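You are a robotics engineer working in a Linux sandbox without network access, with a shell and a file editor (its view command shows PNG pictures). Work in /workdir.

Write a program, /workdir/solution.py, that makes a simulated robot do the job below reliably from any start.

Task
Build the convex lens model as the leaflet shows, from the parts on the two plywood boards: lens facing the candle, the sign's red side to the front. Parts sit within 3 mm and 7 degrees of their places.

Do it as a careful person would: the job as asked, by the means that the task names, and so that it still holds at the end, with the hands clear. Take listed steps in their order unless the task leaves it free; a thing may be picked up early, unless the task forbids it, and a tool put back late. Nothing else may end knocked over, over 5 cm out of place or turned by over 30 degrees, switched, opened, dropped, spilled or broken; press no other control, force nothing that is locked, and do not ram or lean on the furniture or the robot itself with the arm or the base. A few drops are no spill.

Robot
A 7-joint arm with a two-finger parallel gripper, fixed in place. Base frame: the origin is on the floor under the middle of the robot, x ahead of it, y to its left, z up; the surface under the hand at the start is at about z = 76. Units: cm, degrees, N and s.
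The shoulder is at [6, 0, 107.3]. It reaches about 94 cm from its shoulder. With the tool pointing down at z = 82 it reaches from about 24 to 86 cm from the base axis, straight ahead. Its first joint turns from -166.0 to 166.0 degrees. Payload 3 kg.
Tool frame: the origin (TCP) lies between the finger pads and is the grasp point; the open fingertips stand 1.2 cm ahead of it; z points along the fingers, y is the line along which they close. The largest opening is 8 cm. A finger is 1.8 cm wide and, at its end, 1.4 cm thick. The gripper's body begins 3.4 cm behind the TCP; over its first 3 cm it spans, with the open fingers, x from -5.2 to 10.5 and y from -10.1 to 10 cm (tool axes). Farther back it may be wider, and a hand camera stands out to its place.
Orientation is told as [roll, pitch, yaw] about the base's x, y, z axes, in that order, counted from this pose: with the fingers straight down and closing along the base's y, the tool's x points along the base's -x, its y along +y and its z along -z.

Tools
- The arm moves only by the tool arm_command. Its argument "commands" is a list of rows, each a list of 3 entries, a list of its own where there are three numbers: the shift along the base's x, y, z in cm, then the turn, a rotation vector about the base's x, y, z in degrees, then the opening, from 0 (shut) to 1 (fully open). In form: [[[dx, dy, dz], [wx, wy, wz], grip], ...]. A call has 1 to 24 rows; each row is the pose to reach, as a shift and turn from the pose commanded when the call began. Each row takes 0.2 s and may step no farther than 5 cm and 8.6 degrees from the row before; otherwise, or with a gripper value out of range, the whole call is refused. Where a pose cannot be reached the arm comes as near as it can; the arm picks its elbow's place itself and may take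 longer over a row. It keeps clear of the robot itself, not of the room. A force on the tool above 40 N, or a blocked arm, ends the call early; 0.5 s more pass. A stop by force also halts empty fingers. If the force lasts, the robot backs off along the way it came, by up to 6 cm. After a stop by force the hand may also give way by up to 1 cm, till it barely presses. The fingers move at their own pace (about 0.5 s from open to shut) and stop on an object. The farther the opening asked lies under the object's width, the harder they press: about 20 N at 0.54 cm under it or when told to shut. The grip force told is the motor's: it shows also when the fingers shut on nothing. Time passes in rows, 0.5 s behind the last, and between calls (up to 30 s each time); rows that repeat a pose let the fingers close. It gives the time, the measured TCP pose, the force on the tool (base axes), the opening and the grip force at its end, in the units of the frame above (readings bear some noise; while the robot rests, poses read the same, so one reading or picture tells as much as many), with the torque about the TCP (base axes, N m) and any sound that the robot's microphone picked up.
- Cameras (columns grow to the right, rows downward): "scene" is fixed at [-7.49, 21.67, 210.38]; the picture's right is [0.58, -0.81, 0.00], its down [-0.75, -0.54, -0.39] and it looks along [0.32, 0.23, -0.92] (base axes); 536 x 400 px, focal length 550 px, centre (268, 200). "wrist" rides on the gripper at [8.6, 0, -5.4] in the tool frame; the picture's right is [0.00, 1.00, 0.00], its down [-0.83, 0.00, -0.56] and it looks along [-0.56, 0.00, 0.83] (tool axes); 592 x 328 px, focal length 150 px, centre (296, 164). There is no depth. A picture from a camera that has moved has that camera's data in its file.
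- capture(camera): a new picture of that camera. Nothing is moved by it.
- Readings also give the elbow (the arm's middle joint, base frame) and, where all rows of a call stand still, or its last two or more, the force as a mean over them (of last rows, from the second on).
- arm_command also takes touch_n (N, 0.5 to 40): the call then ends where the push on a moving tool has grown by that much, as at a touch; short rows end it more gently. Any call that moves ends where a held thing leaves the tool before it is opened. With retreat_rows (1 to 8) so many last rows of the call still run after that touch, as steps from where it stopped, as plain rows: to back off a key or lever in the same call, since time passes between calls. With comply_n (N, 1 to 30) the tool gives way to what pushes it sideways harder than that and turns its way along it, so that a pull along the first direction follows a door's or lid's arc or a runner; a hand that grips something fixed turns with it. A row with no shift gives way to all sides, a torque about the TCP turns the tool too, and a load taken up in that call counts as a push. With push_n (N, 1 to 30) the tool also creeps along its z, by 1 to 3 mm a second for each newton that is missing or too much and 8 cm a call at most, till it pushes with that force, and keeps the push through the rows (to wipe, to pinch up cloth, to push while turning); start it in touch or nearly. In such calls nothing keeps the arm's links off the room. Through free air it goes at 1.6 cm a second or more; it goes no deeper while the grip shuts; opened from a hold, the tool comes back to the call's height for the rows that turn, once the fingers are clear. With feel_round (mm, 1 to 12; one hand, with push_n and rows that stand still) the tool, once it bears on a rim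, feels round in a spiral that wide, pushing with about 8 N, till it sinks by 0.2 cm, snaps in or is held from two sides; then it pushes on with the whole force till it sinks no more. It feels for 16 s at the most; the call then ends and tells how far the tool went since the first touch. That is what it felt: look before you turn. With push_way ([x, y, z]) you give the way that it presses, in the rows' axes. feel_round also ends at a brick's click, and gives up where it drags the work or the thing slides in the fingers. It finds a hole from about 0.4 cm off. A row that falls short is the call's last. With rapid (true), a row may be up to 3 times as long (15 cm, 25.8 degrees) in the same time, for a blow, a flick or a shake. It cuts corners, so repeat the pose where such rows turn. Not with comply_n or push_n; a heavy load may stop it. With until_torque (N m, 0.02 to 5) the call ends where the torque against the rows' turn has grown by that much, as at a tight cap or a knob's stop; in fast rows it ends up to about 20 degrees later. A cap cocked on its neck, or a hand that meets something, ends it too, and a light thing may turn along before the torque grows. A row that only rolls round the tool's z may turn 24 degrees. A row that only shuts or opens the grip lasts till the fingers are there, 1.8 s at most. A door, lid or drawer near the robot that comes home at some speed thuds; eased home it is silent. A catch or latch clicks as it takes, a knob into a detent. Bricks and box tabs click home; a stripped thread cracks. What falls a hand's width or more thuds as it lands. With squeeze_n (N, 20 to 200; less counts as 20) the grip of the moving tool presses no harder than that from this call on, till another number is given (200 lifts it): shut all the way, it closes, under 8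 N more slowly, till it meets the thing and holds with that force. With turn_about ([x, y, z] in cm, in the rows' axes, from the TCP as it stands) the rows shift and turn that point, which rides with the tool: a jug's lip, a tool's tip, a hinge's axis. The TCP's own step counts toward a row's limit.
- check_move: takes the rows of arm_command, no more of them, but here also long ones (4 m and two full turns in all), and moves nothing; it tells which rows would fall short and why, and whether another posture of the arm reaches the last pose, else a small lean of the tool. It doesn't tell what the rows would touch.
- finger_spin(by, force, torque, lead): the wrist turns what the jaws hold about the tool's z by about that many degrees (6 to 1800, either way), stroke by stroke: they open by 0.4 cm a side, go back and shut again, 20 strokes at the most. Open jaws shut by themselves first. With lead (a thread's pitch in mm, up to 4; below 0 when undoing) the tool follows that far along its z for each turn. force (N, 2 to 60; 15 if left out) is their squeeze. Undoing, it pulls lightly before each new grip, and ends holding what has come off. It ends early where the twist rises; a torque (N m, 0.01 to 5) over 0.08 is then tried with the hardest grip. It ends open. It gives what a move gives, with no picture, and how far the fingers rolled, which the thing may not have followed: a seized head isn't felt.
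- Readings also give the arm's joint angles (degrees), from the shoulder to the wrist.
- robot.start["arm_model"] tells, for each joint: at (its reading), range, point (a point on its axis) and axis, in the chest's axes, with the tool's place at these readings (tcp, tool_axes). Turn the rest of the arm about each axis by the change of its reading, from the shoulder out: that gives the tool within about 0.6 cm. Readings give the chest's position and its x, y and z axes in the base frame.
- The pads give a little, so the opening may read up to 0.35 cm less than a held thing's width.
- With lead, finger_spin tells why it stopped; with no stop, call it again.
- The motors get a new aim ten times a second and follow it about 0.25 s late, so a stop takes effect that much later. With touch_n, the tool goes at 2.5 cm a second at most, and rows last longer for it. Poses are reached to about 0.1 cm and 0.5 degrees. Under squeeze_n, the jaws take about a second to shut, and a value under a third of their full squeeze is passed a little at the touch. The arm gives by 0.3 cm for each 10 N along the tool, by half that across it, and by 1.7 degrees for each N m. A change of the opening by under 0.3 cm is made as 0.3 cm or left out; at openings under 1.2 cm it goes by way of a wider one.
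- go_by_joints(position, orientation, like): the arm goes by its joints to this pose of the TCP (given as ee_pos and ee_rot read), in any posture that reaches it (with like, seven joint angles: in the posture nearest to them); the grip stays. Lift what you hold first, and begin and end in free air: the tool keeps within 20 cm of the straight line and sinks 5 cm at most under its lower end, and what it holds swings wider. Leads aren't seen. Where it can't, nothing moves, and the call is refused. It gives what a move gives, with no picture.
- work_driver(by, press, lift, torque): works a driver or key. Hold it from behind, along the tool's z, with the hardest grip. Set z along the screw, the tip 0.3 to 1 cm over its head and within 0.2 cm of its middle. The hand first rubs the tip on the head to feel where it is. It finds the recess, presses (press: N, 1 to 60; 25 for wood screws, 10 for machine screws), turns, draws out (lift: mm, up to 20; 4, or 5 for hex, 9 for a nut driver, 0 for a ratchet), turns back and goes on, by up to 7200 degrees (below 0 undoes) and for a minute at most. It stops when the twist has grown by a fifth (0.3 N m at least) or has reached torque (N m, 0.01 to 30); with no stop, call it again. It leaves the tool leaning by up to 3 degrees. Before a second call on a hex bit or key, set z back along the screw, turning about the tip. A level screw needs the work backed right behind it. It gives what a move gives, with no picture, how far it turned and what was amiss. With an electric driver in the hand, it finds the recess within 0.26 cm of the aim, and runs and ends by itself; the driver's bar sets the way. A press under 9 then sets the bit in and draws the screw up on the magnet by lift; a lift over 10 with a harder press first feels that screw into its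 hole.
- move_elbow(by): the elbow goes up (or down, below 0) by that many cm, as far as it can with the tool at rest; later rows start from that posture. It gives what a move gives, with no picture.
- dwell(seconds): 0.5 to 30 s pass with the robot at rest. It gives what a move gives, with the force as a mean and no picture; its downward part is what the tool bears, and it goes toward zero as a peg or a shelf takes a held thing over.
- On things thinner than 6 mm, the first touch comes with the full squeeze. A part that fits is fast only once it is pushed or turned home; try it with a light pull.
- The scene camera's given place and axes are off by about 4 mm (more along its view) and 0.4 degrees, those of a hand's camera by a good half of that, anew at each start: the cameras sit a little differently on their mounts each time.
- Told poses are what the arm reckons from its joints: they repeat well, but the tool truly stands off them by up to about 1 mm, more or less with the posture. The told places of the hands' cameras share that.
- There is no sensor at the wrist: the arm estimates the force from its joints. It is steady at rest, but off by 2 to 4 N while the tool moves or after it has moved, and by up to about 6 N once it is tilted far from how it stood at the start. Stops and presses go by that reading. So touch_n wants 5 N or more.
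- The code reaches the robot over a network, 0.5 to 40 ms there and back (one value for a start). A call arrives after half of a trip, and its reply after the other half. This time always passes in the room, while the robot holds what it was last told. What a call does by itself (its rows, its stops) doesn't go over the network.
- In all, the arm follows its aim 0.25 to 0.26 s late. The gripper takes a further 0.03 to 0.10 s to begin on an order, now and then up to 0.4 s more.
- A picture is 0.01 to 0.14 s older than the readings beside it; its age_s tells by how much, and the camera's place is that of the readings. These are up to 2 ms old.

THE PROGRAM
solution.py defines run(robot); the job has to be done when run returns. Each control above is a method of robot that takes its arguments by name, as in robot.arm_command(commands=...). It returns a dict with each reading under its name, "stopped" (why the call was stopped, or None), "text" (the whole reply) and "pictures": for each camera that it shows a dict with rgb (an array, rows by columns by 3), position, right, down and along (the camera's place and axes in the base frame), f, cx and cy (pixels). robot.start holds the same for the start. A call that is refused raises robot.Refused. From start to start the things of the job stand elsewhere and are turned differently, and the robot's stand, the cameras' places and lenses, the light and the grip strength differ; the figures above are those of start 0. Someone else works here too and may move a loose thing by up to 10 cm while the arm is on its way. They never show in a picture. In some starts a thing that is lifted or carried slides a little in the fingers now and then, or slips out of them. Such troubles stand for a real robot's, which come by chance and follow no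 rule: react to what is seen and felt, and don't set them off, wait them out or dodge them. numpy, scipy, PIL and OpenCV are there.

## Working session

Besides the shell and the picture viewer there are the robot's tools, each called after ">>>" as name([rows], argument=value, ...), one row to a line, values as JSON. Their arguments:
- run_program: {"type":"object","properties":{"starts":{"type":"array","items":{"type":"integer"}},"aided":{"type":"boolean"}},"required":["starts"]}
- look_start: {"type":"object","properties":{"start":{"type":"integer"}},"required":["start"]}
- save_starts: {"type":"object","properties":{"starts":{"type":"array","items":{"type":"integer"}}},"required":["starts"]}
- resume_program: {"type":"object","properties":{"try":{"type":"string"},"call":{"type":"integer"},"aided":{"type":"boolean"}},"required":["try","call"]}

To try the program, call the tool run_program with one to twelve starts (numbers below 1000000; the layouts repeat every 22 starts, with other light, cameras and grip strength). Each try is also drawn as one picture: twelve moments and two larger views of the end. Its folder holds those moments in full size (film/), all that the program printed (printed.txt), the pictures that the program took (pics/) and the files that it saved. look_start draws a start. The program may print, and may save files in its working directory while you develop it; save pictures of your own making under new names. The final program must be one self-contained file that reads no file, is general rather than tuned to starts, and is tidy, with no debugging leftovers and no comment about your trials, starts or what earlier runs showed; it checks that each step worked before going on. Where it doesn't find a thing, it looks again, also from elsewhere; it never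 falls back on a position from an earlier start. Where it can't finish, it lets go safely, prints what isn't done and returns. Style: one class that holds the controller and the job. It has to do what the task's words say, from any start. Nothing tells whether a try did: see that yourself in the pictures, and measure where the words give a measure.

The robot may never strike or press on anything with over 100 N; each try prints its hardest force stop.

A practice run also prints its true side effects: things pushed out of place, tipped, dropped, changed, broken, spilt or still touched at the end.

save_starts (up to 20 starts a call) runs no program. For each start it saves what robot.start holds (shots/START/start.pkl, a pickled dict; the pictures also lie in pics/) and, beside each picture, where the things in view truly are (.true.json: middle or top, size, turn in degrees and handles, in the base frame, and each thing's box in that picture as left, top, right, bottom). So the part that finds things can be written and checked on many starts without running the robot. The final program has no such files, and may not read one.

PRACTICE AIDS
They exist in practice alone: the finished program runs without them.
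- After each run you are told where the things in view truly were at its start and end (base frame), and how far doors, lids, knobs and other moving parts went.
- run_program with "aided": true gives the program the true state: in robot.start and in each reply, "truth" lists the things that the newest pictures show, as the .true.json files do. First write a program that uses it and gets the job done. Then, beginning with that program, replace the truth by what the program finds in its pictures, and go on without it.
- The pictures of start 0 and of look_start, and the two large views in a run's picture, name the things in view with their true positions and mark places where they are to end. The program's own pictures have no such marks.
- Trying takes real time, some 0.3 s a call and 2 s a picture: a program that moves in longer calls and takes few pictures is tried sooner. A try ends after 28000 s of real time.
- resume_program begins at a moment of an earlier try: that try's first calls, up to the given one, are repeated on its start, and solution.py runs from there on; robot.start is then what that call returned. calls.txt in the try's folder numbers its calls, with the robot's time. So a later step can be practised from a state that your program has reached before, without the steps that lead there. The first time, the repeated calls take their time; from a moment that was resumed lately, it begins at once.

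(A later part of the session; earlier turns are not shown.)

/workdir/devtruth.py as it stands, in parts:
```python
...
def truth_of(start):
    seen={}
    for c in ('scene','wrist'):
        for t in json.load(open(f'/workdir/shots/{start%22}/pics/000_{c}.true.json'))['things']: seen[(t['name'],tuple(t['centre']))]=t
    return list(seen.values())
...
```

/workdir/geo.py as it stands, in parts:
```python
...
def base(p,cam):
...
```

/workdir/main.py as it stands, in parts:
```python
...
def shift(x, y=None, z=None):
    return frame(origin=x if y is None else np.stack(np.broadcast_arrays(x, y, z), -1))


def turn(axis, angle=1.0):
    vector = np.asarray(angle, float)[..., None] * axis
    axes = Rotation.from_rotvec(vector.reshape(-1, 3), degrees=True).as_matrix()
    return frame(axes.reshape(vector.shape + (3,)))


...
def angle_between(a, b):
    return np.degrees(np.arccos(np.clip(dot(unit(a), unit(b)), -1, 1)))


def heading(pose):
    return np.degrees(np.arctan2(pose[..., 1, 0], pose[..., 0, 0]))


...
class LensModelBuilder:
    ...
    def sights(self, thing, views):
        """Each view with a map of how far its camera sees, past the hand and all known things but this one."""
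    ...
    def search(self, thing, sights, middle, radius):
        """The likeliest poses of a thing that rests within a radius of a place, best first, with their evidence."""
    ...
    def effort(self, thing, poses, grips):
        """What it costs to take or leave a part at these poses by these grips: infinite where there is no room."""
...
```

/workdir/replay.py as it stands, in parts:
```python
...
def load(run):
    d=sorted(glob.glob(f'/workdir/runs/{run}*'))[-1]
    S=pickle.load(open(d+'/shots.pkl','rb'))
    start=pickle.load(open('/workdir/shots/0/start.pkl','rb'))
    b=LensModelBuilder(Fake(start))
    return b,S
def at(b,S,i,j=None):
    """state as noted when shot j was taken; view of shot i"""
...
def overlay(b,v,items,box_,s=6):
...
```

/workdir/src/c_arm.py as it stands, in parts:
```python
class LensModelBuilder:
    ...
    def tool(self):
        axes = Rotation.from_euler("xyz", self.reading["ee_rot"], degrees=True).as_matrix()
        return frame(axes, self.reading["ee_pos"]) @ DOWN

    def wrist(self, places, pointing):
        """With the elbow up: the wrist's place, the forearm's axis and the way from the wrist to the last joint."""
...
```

View /workdir/runs/024_start6/film.png

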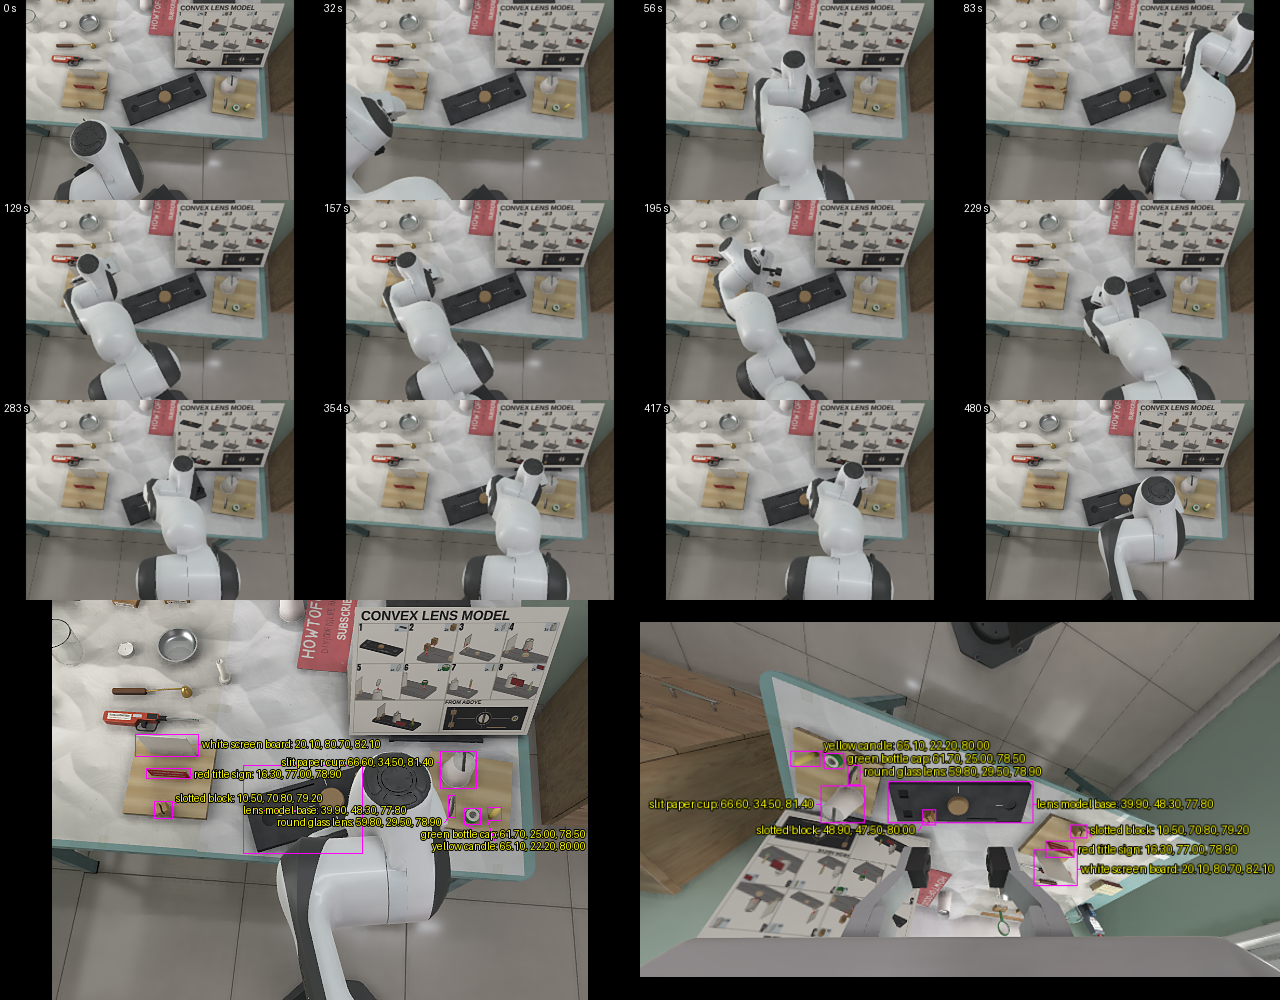

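```bash
cd /workdir; cat > t9.py <<'E'
from replay import *
b,S=load('024_start10'); v=at(b,S,len(S)-1); t=b.things['screen']
print(t.pose[:3,3],heading(t.pose))
goal=b.goal(t,b.base)
for x in (-4.5,-2,0,2,4.5):
    G=shift(x,0,4.6)@turn(Y,np.arange(-70,71,10))@DOWN
    for name,p in (('take',t.pose),('leave',goal)):
        print(x,name,b.effort(t,p,G).round(1))
T=t.pose@shift(4.5,0,4.6)@turn(Y,np.arange(-70,71,10))@DOWN
pl,ax,off=b.wrist(T[:,:3,3],T[:,:3,2]); print(np.linalg.norm(pl-b.shoulder,axis=1).round(1),angle_between(ax,T[:,:3,2]).round())
E
python t9.py; grep -E "second block" runs/024_start7/log.txt | grep PLAN | cut -c1-160; grep -A14 -m1 "PLAN second" runs/024_start7/log.txt | sed -e 's/ alt d.*//'| cut -c1-140 | tail -9; grep LOWER runs/024_start7/log.txt | sed -n 2,22p | cut -c1-130
```

```text
[17.73 86.27 82.16] -36.7962898781627
-4.5 take [inf inf inf inf inf inf inf inf inf inf inf inf inf inf inf]
-4.5 leave [inf inf inf 1.  0.3 0.2 0.1 0.  inf inf inf inf inf inf inf]
-2 take [inf inf inf inf inf inf inf inf inf inf inf inf inf inf inf]
-2 leave [inf inf inf 0.7 0.3 0.2 0.1 0.7 inf inf inf inf inf inf inf]
0 take [inf inf inf inf inf inf inf inf inf inf inf inf inf inf inf]
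0 leave [inf inf inf 0.5 0.3 0.2 0.2 inf inf inf inf inf inf inf inf]
2 take [inf inf inf inf inf inf inf inf inf inf inf inf inf inf inf]
2 leave [inf inf 2.  0.5 0.3 0.2 0.9 inf inf inf inf inf inf inf inf]
4.5 take [inf inf inf inf inf inf inf inf inf inf inf inf 1.5 1.7 inf]
4.5 leave [inf inf 1.7 0.4 0.3 0.7 inf inf inf inf inf inf inf inf inf]
[88.6 86.8 85.  83.  81.  79.1 77.2 75.5 74.  72.8 71.8 71.3 71.  71.  71.2] [117. 111. 105.  99.  93.  87.  82.  76.  72.  68.  63.  58.  59.  62.  66.]
179 PLAN second block [22.9  76.34 77.27] h21.2 t90.0 tool tilt 0.0 grip [-0.8  0.   0. ] station [31.59 60.52 79.71] h180.0 t90.0
234 PLAN second block [31.66 60.44 79.72] h119.1 t90.0 tool tilt 60.0 grip [-0.6  0.   1.1] station None
407 PLAN second block [31.34 60.67 80.11] h0.2 t0.0 tool tilt 0.0 grip [0.  0.  1.1] station None
210    true in hand [0.03 0.04 0.89] noted [ 0.01 -0.05  0.78]
210  held block [25] [0.29 0.42] d[ 0.1  0.  -0.1]mm r[ 0.  -0.1 -0. ] w 2.38
215    STOP stopped in row 18: touch;'s line, as far alon [0.2, 0.3, 0.4] None w 2.38
215  LOWER block from d[ 0.   0.  14.9]mm r[ 0. -0.  0.] -> d[-0.9 -0.  -0.4]mm r[-0.  -0.  -0.1] left -0.04 F [-0.1 -0.7 -0.4]
222  locate second block [26] 12 [31.75 60.45 79.79] h6.2 t90.0 ['0.87/0.96', '0.85/1.31']
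228  locate second block [26, 27] 2.5 [31.7  60.44 79.73] h158.7 t90.0 ['2.01/2.44', '1.75/2.80']
234  locate second block [26, 27, 28] 2.5 [31.66 60.44 79.72] h119.1 t90.0 ['3.45/4.33', '2.68/4.32']
234 PLAN second block [31.66 60.44 79.72] h119.1 t90.0 tool tilt 60.0 grip [-0.6  0.   1.1] station None
246  measure second block [29] True 0.83 d[-0.4 -0.3  0.1]mm r[ 0.  -0.  -0.2]
215  LOWER block from d[ 0.   0.  14.9]mm r[ 0. -0.  0.] -> d[-0.9 -0.  -0.4]mm r[-0.  -0.  -0.1] left -0.04 F [-0.1 -0.7 -0.4]
272  LOWER block from d[-0.2 -0.2 11.4]mm r[ 0.2 -0.  -0.3] -> d[-0.2  0.   9.1]mm r[ 0.2  0.3 -0.2] left 0.91 F [-0.3 -0.6  1.5]
277  LOWER block from d[-0.1  0.1 11. ]mm r[-0.2 -0.2  0. ] -> d[0.4 0.3 9.1]mm r[-0.1  0.   0.1] left 0.91 F [ 0.5 -1.3  0.7]
284  LOWER block from d[ 0.  -0.5 10.5]mm r[-0.  -0.   0.3] -> d[-0.3  0.3  9.1]mm r[-0.  -0.2 -0.2] left 0.91 F [-0.3 -0.3  1.4]
289  LOWER block from d[-0.3 -0.2 10.9]mm r[ 0.  -0.2  0.3] -> d[0.1 0.4 8.6]mm r[ 0.1 -0.   0.2] left 0.86 F [ 0.3 -0.8  0.7]
296  LOWER block from d[ 0.4  0.7 11.6]mm r[-0.4 -0.1  0.3] -> d[0.1 0.5 8.9]mm r[-0.1  0.4 -0.2] left 0.89 F [0.9 0.1 0.9]
301  LOWER block from d[-0.1 -0.6 10.8]mm r[ 0.  -0.2  0.3] -> d[ 0.1 -0.4  8.8]mm r[ 0.  -0.3  0.2] left 0.88 F [ 0.4 -1.  -0.1]
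308  LOWER block from d[ 1.6  0.5 11.6]mm r[ 0.  -0.2 -0.1] -> d[1.6 0.1 7.9]mm r[-0.  -0.3 -0.1] left 0.79 F [ 0.7 -0.3  1.3]
315  LOWER block from d[-0.6 -0.6 11.5]mm r[-0.2  0.3 -0.2] -> d[-0.6  0.1  9. ]mm r[-0.2  0.3 -0.2] left 0.90 F [-0.6 -0.8  1.8]
320  LOWER block from d[-0.1  0.9 11.1]mm r[-0.  -0.1  0.3] -> d[-0.   1.1  9.4]mm r[-0.  -0.1  0.3] left 0.94 F [0.  0.1 1.3]
325  LOWER block from d[-0.2 -1.  11.2]mm r[-0.  -0.2 -0.1] -> d[ 0.1 -1.1  9. ]mm r[ 0.   0.  -0.1] left 0.90 F [0.6 0.1 1.3]
329  LOWER block from d[-0.1 -0.1 10.7]mm r[ 0.1 -0.  -0.1] -> d[-0.   0.2  9. ]mm r[ 0.1 -0.  -0.1] left 0.90 F [-0.2 -0.2  1.4]
335  LOWER block from d[-0.3 -0.  11.1]mm r[ 0.  -0.1 -0.1] -> d[-0.3  0.1  9. ]mm r[ 0.1  0.1 -0.1] left 0.90 F [0.3 0.  0.3]
342  LOWER block from d[ 1.5  0.2 11.6]mm r[ 0.1  0.1 -0.1] -> d[ 1.1 -0.1  7.7]mm r[ 0.   0.1 -0. ] left 0.77 F [ 0.1 -0.7  0.6]
350  LOWER block from d[-0.9 -0.6 11.6]mm r[-0.2 -0.2  0.3] -> d[-1.  -0.2  9.2]mm r[0.2 0.1 0.3] left 0.92 F [ 1.2 -0.4  1.3]
356  LOWER block from d[-0.7  0.5 11.6]mm r[-0.2 -0.3 -0.2] -> d[-0.5  0.8  9.2]mm r[-0.1 -0.3 -0.2] left 0.92 F [-0.3 -0.9  1.2]
360  LOWER block from d[ 0.2 -0.6 11.1]mm r[-0.2 -0.3  0.3] -> d[ 0.5 -0.6  8.9]mm r[0.  0.  0.4] left 0.89 F [ 0.6 -0.6  1.4]
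367  LOWER block from d[ 0.8  0.5 11.9]mm r[-0.4 -0.2 -0.2] -> d[0.6 0.9 9.3]mm r[-0.3  0.1 -0.1] left 0.93 F [ 0.5 -0.3  1.3]
372  LOWER block from d[-0.9 -1.  10.7]mm r[-0.1 -0.4 -0.1] -> d[-0.9 -0.4  8.7]mm r[-0.  -0.3 -0.2] left 0.87 F [-0.1  0.3  1.1]
379  LOWER block from d[-0.9  0.3 10.9]mm r[-0.  -0.2 -0.1] -> d[-1.2  1.3  9.7]mm r[ 0.1 -0.2  0. ] left 0.97 F [ 0.3 -0.3  1.2]
384  LOWER block from d[ 1.1 -0.7 10.3]mm r[-0.1  0.2 -0. ] -> d[ 1.4 -1.1  8.8]mm r[0.1 0.5 0.1] left 0.88 F [-0.1 -0.9  0.6]
```

```bash
cd /workdir; awk '$1>=246 && $1<=300' runs/024_start7/log.txt | grep -v STOP | sed -e 's/ alt d.*//'| cut -c1-120 | head -24; cat > t9.py <<'E'
from replay import *
b,S=load('024_start7'); t=b.things['second block']
ims=[]
for i in (33,35):
    v=at(b,S,i,i+1)
    ims.append(overlay(b,v,[(t,b.tool()@b.in_hand),(b.base,b.base.pose)],(246,165,346,265),7))
    print([ (x['centre'],x['yaw']) for x in S[i]['truth'] if 'block' in x['name'] or 'base' in x['name']], (b.tool()@b.in_hand)[:3,3], b.base.pose[:3,3], b.goal(t,b.base)[:3,3])
cv2.imwrite('v/a.png',np.hstack(ims))
E
python t9.py
```

```text
246  measure second block [29] True 0.83 d[-0.4 -0.3  0.1]mm r[ 0.  -0.  -0.2]
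251  measure second block [29, 30] True 0.87 d[-0.5 -0.4  0.4]mm r[ 0.  -0.  -0.3]
257    true in hand [-0.06  0.02  1.43] noted [0.02 0.   1.28]
257  held block [31] [0.43 0.47] d[ 0.1  0.3 -0.1]mm r[-0.   0.1 -0. ] w 2.38
257  picked w 2.38 16.4
265    true in hand [-0.04 -0.02  1.35] noted [0.03 0.03 1.27]
265  held block [32] [0.41 0.42] d[-0.  -0.3 -0.1]mm r[ 0.   0.1 -0. ] w 2.38
265  measure base [32] True 0.94 d[-0.2  0.5  0.1]mm r[-0.1 -0.  -0. ]
267    true in hand [-0.04 -0.04  1.43] noted [ 0.02 -0.03  1.27]
267  held block [33] [0.38 0.44] d[-0.1 -0.1 -0.2]mm r[ 0.   0.1 -0. ] w 2.38
267  measure base [33] True 0.91 d[-0.5 -0.2  0. ]mm r[-0.1 -0.  -0. ]
272  LOWER block from d[-0.2 -0.2 11.4]mm r[ 0.2 -0.  -0.3] -> d[-0.2  0.   9.1]mm r[ 0.2  0.3 -0.2] left 0.91 F [-0.3 -
274    true in hand [-0.03  0.05  1.35] noted [ 0.   -0.01  1.26]
274  held block [34] [0.39 0.51] d[-0.1  0.1 -0.2]mm r[-0.   0.1  0. ] w 2.38
274  measure base [34] True 0.92 d[-0.   0.  -0.4]mm r[-0.1 -0.   0. ]
277  LOWER block from d[-0.1  0.1 11. ]mm r[-0.2 -0.2  0. ] -> d[0.4 0.3 9.1]mm r[-0.1  0.   0.1] left 0.91 F [ 0.5 -1.3
278    true in hand [ 0.03 -0.01  1.42] noted [-0.01  0.01  1.27]
278  held block [35] [0.34 0.46] d[-0.  -0.2 -0.1]mm r[-0.   0.1  0. ] w 2.38
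278  measure base [35] True 0.93 d[-0.1  0.1  0.2]mm r[-0.  0. -0.]
284  LOWER block from d[ 0.  -0.5 10.5]mm r[-0.  -0.   0.3] -> d[-0.3  0.3  9.1]mm r[-0.  -0.2 -0.2] left 0.91 F [-0.3 -
285    true in hand [ 0.02 -0.02  1.4 ] noted [-0.   -0.02  1.28]
285  held block [36] [0.35 0.49] d[-0.1 -0.1 -0.2]mm r[-0.   0.1  0. ] w 2.38
285  measure base [36] True 0.92 d[ 0.1 -0.   0.1]mm r[-0.  0. -0.]
289  LOWER block from d[-0.3 -0.2 10.9]mm r[ 0.  -0.2  0.3] -> d[0.1 0.4 8.6]mm r[ 0.1 -0.   0.2] left 0.86 F [ 0.3 -0.8
[([38.7, 55.1, 77.8], -57.0), ([33.4, 69.5, 79.1], 123.0), ([27.7, 65.9, 80.5], 123.0)] [27.74 65.78 80.63] [38.72 55.1  78.52] [27.71 65.84 79.18]
[([38.7, 55.1, 77.8], -57.0), ([33.4, 69.5, 79.1], 123.0), ([27.7, 65.9, 80.4], 123.0)] [27.73 65.87 80.54] [38.73 55.12 78.5 ] [27.72 65.86 79.17]
```

View /workdir/v/a.png

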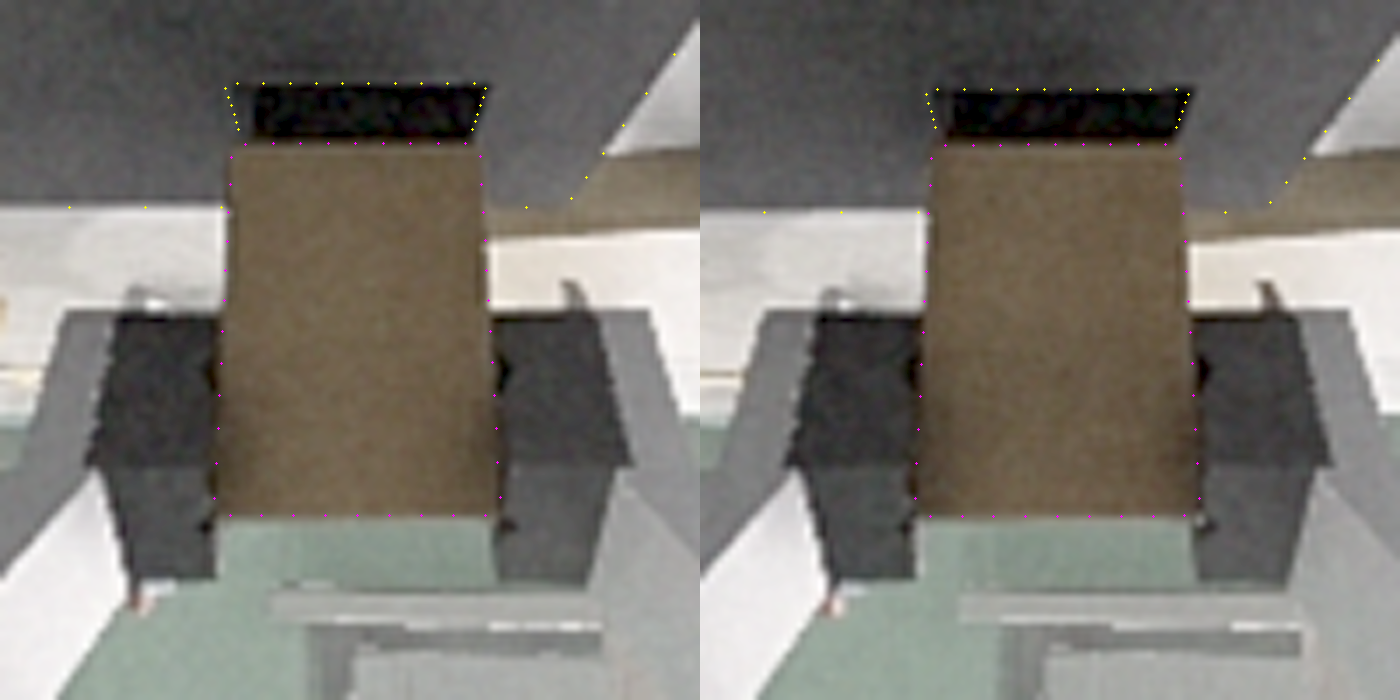

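```bash
cd /workdir; grep -h "locate leaflet" runs/02[2-4]_*/log.txt | cut -c1-110; cat > t9.py <<'E'
from replay import *
b,S=load('024_start6'); t=b.things['leaflet']
V=[at(b,S,i,3) for i in (1,2)]
f=b.search(t,b.sights(t,V),b.base.pose[:3,3],52)
for x in f: print(x.pose[:3,3],heading(x.pose),x.got,x.most)
print([x for x in truth_of(6) if 'leaf' in x['name']])
cv2.imwrite('v/a.png',np.hstack([overlay(b,v,[(t,f[0].pose)],(0,0,592,328),1) for v in V]))
E
python t9.py
```

```text
9  locate leaflet [1, 2] 52 [67.19 48.   78.28] h-51.1 t0.0 ['1.45/3.61', '0.01/3.49']
11  locate leaflet [1, 2] 52 [54.81 42.94 78.28] h-49.4 t0.1 ['1.82/3.54', '0.28/3.54']
11  locate leaflet [1, 2] 52 [60.72 58.69 78.33] h-51.8 t0.0 ['1.60/3.78', '0.09/3.68']
12  locate leaflet [1, 2] 52 [65.4  46.3  78.22] h-36.9 t0.0 ['1.32/3.81', '-0.09/3.94']
12  locate leaflet [1, 2] 52 [69.91 45.22 78.3 ] h-36.5 t0.0 ['1.66/3.59', '0.07/3.66']
11  locate leaflet [1, 2] 52 [69.66 46.93 78.27] h-43.1 t0.0 ['1.44/3.52', '-0.05/3.60']
11  locate leaflet [1, 2] 52 [60.67 58.61 78.37] h-52.4 t0.1 ['1.48/3.72', '0.05/3.61']
12  locate leaflet [1, 2] 52 [69.98 45.26 78.34] h-36.5 t0.0 ['1.75/3.59', '0.10/3.71']
9  locate leaflet [1, 2] 52 [63.46 59.09 78.24] h-46.8 t0.0 ['2.00/4.10', '0.29/3.98']
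12  locate leaflet [1, 2] 52 [65.4  46.21 78.23] h-36.6 t0.0 ['1.42/3.82', '-0.05/3.71']
11  locate leaflet [1, 2] 52 None []
25  locate leaflet [2, 3] 52 None []
32  locate leaflet [3, 4] 52 None []
42  locate leaflet [4, 5] 52 None []
10  locate leaflet [1, 2] 52 [59.79 54.14 78.34] h-44.9 t0.2 ['1.66/3.36', '0.25/3.46']
9  locate leaflet [1, 2] 52 [59.91 47.26 78.14] h-44.4 t0.1 ['1.91/4.03', '0.06/3.89']
12  locate leaflet [1, 2] 52 [69.65 46.95 78.27] h-43.1 t0.0 ['1.48/3.53', '0.14/3.67']
[70.76 44.29 78.28] -40.5362268524363 1.1607901146690565 4.181193497657522
[73.78 41.17 78.3 ] -38.49618683505055 -0.34993773328740146 3.9773260664953467
[62.86 50.69 78.32] -39.971123828093205 -0.35153064536119816 4.050375999427951
[74.69 43.85 78.3 ] -18.702363579916646 -1.222593639943773 4.105105929964582
[71.25 50.02 78.29] -19.771470102854998 -1.351261323203866 4.095253957750943
[]
```

View /workdir/v/a.png

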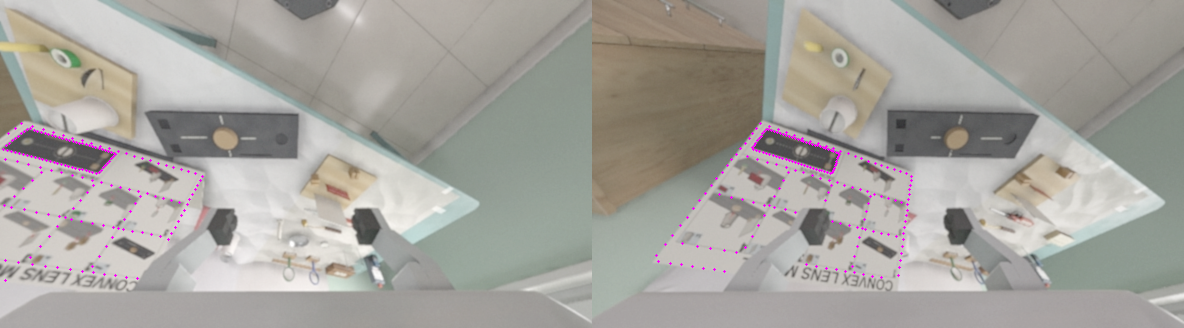

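```bash
cd /workdir && ls && wc -l src/*.py && cat build.sh dev.py brief.sh
```

```text
__pycache__
brief.sh
build.sh
cam.py
cstat.py
dev.py
devtruth.py
devview.py
exp.py
geo.py
main.py
pics
r1.py
replay.py
runs
shots
solution.py
src
src_v1
start0
t1.py
t10.py
t2.py
t3.py
t4.py
t5.py
t6.py
t7.py
t8.py
t9.py
tr.py
up.py
v
  123 src/a_math.py
   18 src/b_const.py
  232 src/b_shapes.py
  147 src/b_views.py
   33 src/b_x.py
  213 src/c_arm.py
   57 src/d_look.py
  154 src/e_find.py
  201 src/f_survey.py
  114 src/g_plan.py
  176 src/h_handle.py
  112 src/i_job.py
 1580 total
#!/bin/bash
cd /workdir; cat src/[a-z]_*.py > main.py
import sys,pickle,time,traceback; sys.path.insert(0,'/workdir')
from main import *
np.set_printoptions(precision=2,suppress=True,linewidth=200)
def pv(p): return f"{p[:3,3].round(2)} h{heading(p):.1f} t{angle_between(p[:3,2],Z):.1f}"
def dv(a,b,axes=None):
    A=np.eye(3) if axes is None else axes[:3,:3]
    return f"d{((b[:3,3]-a[:3,3])@A*10).round(1)}mm r{(turn_between(a,b)@A).round(1)}"
TRUE={'block':'slotted block','screen':'white screen board','sign':'red title sign','cup':'slit paper cup','lens':'round glass lens','cap':'green bottle cap','candle':'yellow candle'}
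class Dev(LensModelBuilder):
    def __init__(s,robot):
        s.lines=[];s.shots=[];s.ags=[];s.cpu=time.process_time();super().__init__(robot)
    def say(s,*a): s.lines.append(f"{s.reading['clock']:.0f} "+' '.join(map(str,a)))
    def view(s,shot):
        v=super().view(shot); v.id=len(s.shots)
        s.shots.append(dict(shot=shot,reading={k:x for k,x in s.reading.items() if k not in('pictures','truth')},poses={n:t.pose for n,t in s.things.items()},supports={n:t.support and t.support.name for n,t in s.things.items()},held=s.held and s.held.name,in_hand=s.in_hand,gripped=s.gripped,mount=s.mount_error,table=s.table))
        return v
    def command(s,path,hold=0,**o):
        r=super().command(path,hold,**o)
        if r or 'sound' in s.reading['text']: s.say('   STOP',(r or '').replace('the force on the tool changed by as much as was asked; the commanded pose now lies on the row','touch;')[:45],s.reading['force'],s.reading.get('sound'),'w',s.reading['width'])
        return r
    def locate(s,t,views,m,r,*a):
        f=super().locate(t,views,m,r,*a); s.say(' locate',t.name,[getattr(v,'id',-1) for v in views],r,pv(f[0].pose) if f else None,[f"{x.got:.2f}/{x.most:.2f}" for x in f[:2]]); return f
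    def agreement(s,*a):
        s.ag=super().agreement(*a); s.ags=s.ags[-1:]+[round(s.ag,2)]; return s.ag
    def measure(s,t,views,*a,**k):
        p=t.pose;r=super().measure(t,views,*a,**k); s.say(' measure',t.name,[v.id for v in views],r,f"{s.ag:.2f}",dv(p,t.pose,s.base.pose)); return r
    def slid(s,*a):
        s.alt=super().slid(*a); return s.alt
    def measure_held(s,v):
        p=s.alt=s.gripped
        try: return super().measure_held(v)
        finally: s.say(' SLID' if p is not s.gripped else ' held',s.held.kind,[v.id],getattr(s,'merits',None),dv(p,s.in_hand),'w',s.reading['width'],'alt',dv(p,s.alt))
    def plan(s,t,*a):
        way=super().plan(t,*a)
        if not way: s.say('PLAN',t.name,'none'); return way
        g,st=way; s.say('PLAN',t.name,pv(t.pose),'tool tilt',angle_between((t.pose@g)[:3,2],-Z).round(),'grip',g[:3,3].round(1),'station',None if st is None else pv(st)); return g,st
    def pick(s,t,g):
        try: return super().pick(t,g)
        finally: s.say(' picked w',s.reading['width'],s.reading['grasp_force'])
    def lower(s,tool,*a):
        e=dv(tool,s.tool(),s.base.pose);f0=s.reading['force'];r=super().lower(tool,*a); s.say(' LOWER',s.held.kind,'from',e,'->',dv(tool,s.tool(),s.base.pose),f"left {r:.2f}",'F',np.subtract(s.reading['force'],f0).round(1)); return r
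    def sits_well(s,t,*a):
        r=super().sits_well(t,*a)
        if t.support is s.base: s.say('INSPECT',t.name,r,np.round(s.misplacement(t),2),((invert(s.base.pose)@t.pose)[:3,3]-PLACES[t.name][:3,3]).round(2))
        return r
    def check_model(s):
        s.say('CHECK'); return super().check_model()
    def report(s,t): s.say('TROUBLE',t)
    def look(s):
        r=s.robot.capture(camera="wrist"); v=s.view(r["pictures"]["wrist"]); s.shots[-1]['truth']=tr=r.get('truth')
        if tr and s.held:
            c=[t for t in tr if t['name']==TRUE[s.held.kind]]
            if c:
                c=min(c,key=lambda t:np.linalg.norm(np.subtract(t['centre'],s.tool()[:3,3])))
                s.say('   true in hand',carry(invert(s.tool()),[c['centre']])[0],'noted',carry(s.in_hand,[{'cup':(0,0,3.8),'candle':(0,0,0)}.get(s.held.kind,(0,0,0))])[0])
        return v
    def feel_base(s):
        z=s.base.pose[2,3]; h=super().feel_base(); s.say('felt',round(h,2),'seen',round(z,2)); return h
    def calibrate(s,*a):
        super().calibrate(*a); s.say('calib',dv(np.eye(4),s.mount_error),pv(s.base.pose),f"{s.ag:.2f}")
    def finish(b):
        for n in PARTS:
            if not b.things[n].seated: b.say('NOT DONE',n)
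        b.say('END cpu',round(time.process_time()-b.cpu),'shots',len(b.shots))
        pickle.dump([(x['reading']['clock'],x.get('truth')) for x in b.shots],open('truths.pkl','wb'))
        open('log.txt','w').write('\n'.join(b.lines)+'\n'); pickle.dump(b.shots,open('shots.pkl','wb'))
def run(robot):
    b=Dev(robot)
    try: b.build()
    except Exception: b.lines.append(traceback.format_exc()[-900:]); print(b.lines[-1][-100:])
    b.finish()
#!/bin/bash
for d in $(ls -d runs/$1_* | sort -V); do echo "== $d $(grep -E 'felt' $d/log.txt | cut -d' ' -f2-) lowers $(grep -c LOWER $d/log.txt) stations $(grep -c 'station \[' $d/log.txt) $(grep END $d/log.txt)"; grep -E "TROUBLE|INSPECT .* False|NOT DONE|Error|PLAN.*none|SLID" $d/log.txt | cut -c1-120 | head -${2:-10}; python3 - $d <<'P'
import sys,re
import numpy as np
last=None
for l in open(sys.argv[1]+'/log.txt'):
    if 'PLAN' in l: last=None; name=l.split()[2]
    m=re.search(r'true in hand \[(.*?)\] noted \[(.*?)\]',l)
    if m:
        t,n=(np.array(g.split(),float) for g in m.groups())
        if last is None: last=n
        if np.linalg.norm(t-last)>.33: print('   in-hand change',l.split()[0],name,(t-last).round(2)); last=t
P
done
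```

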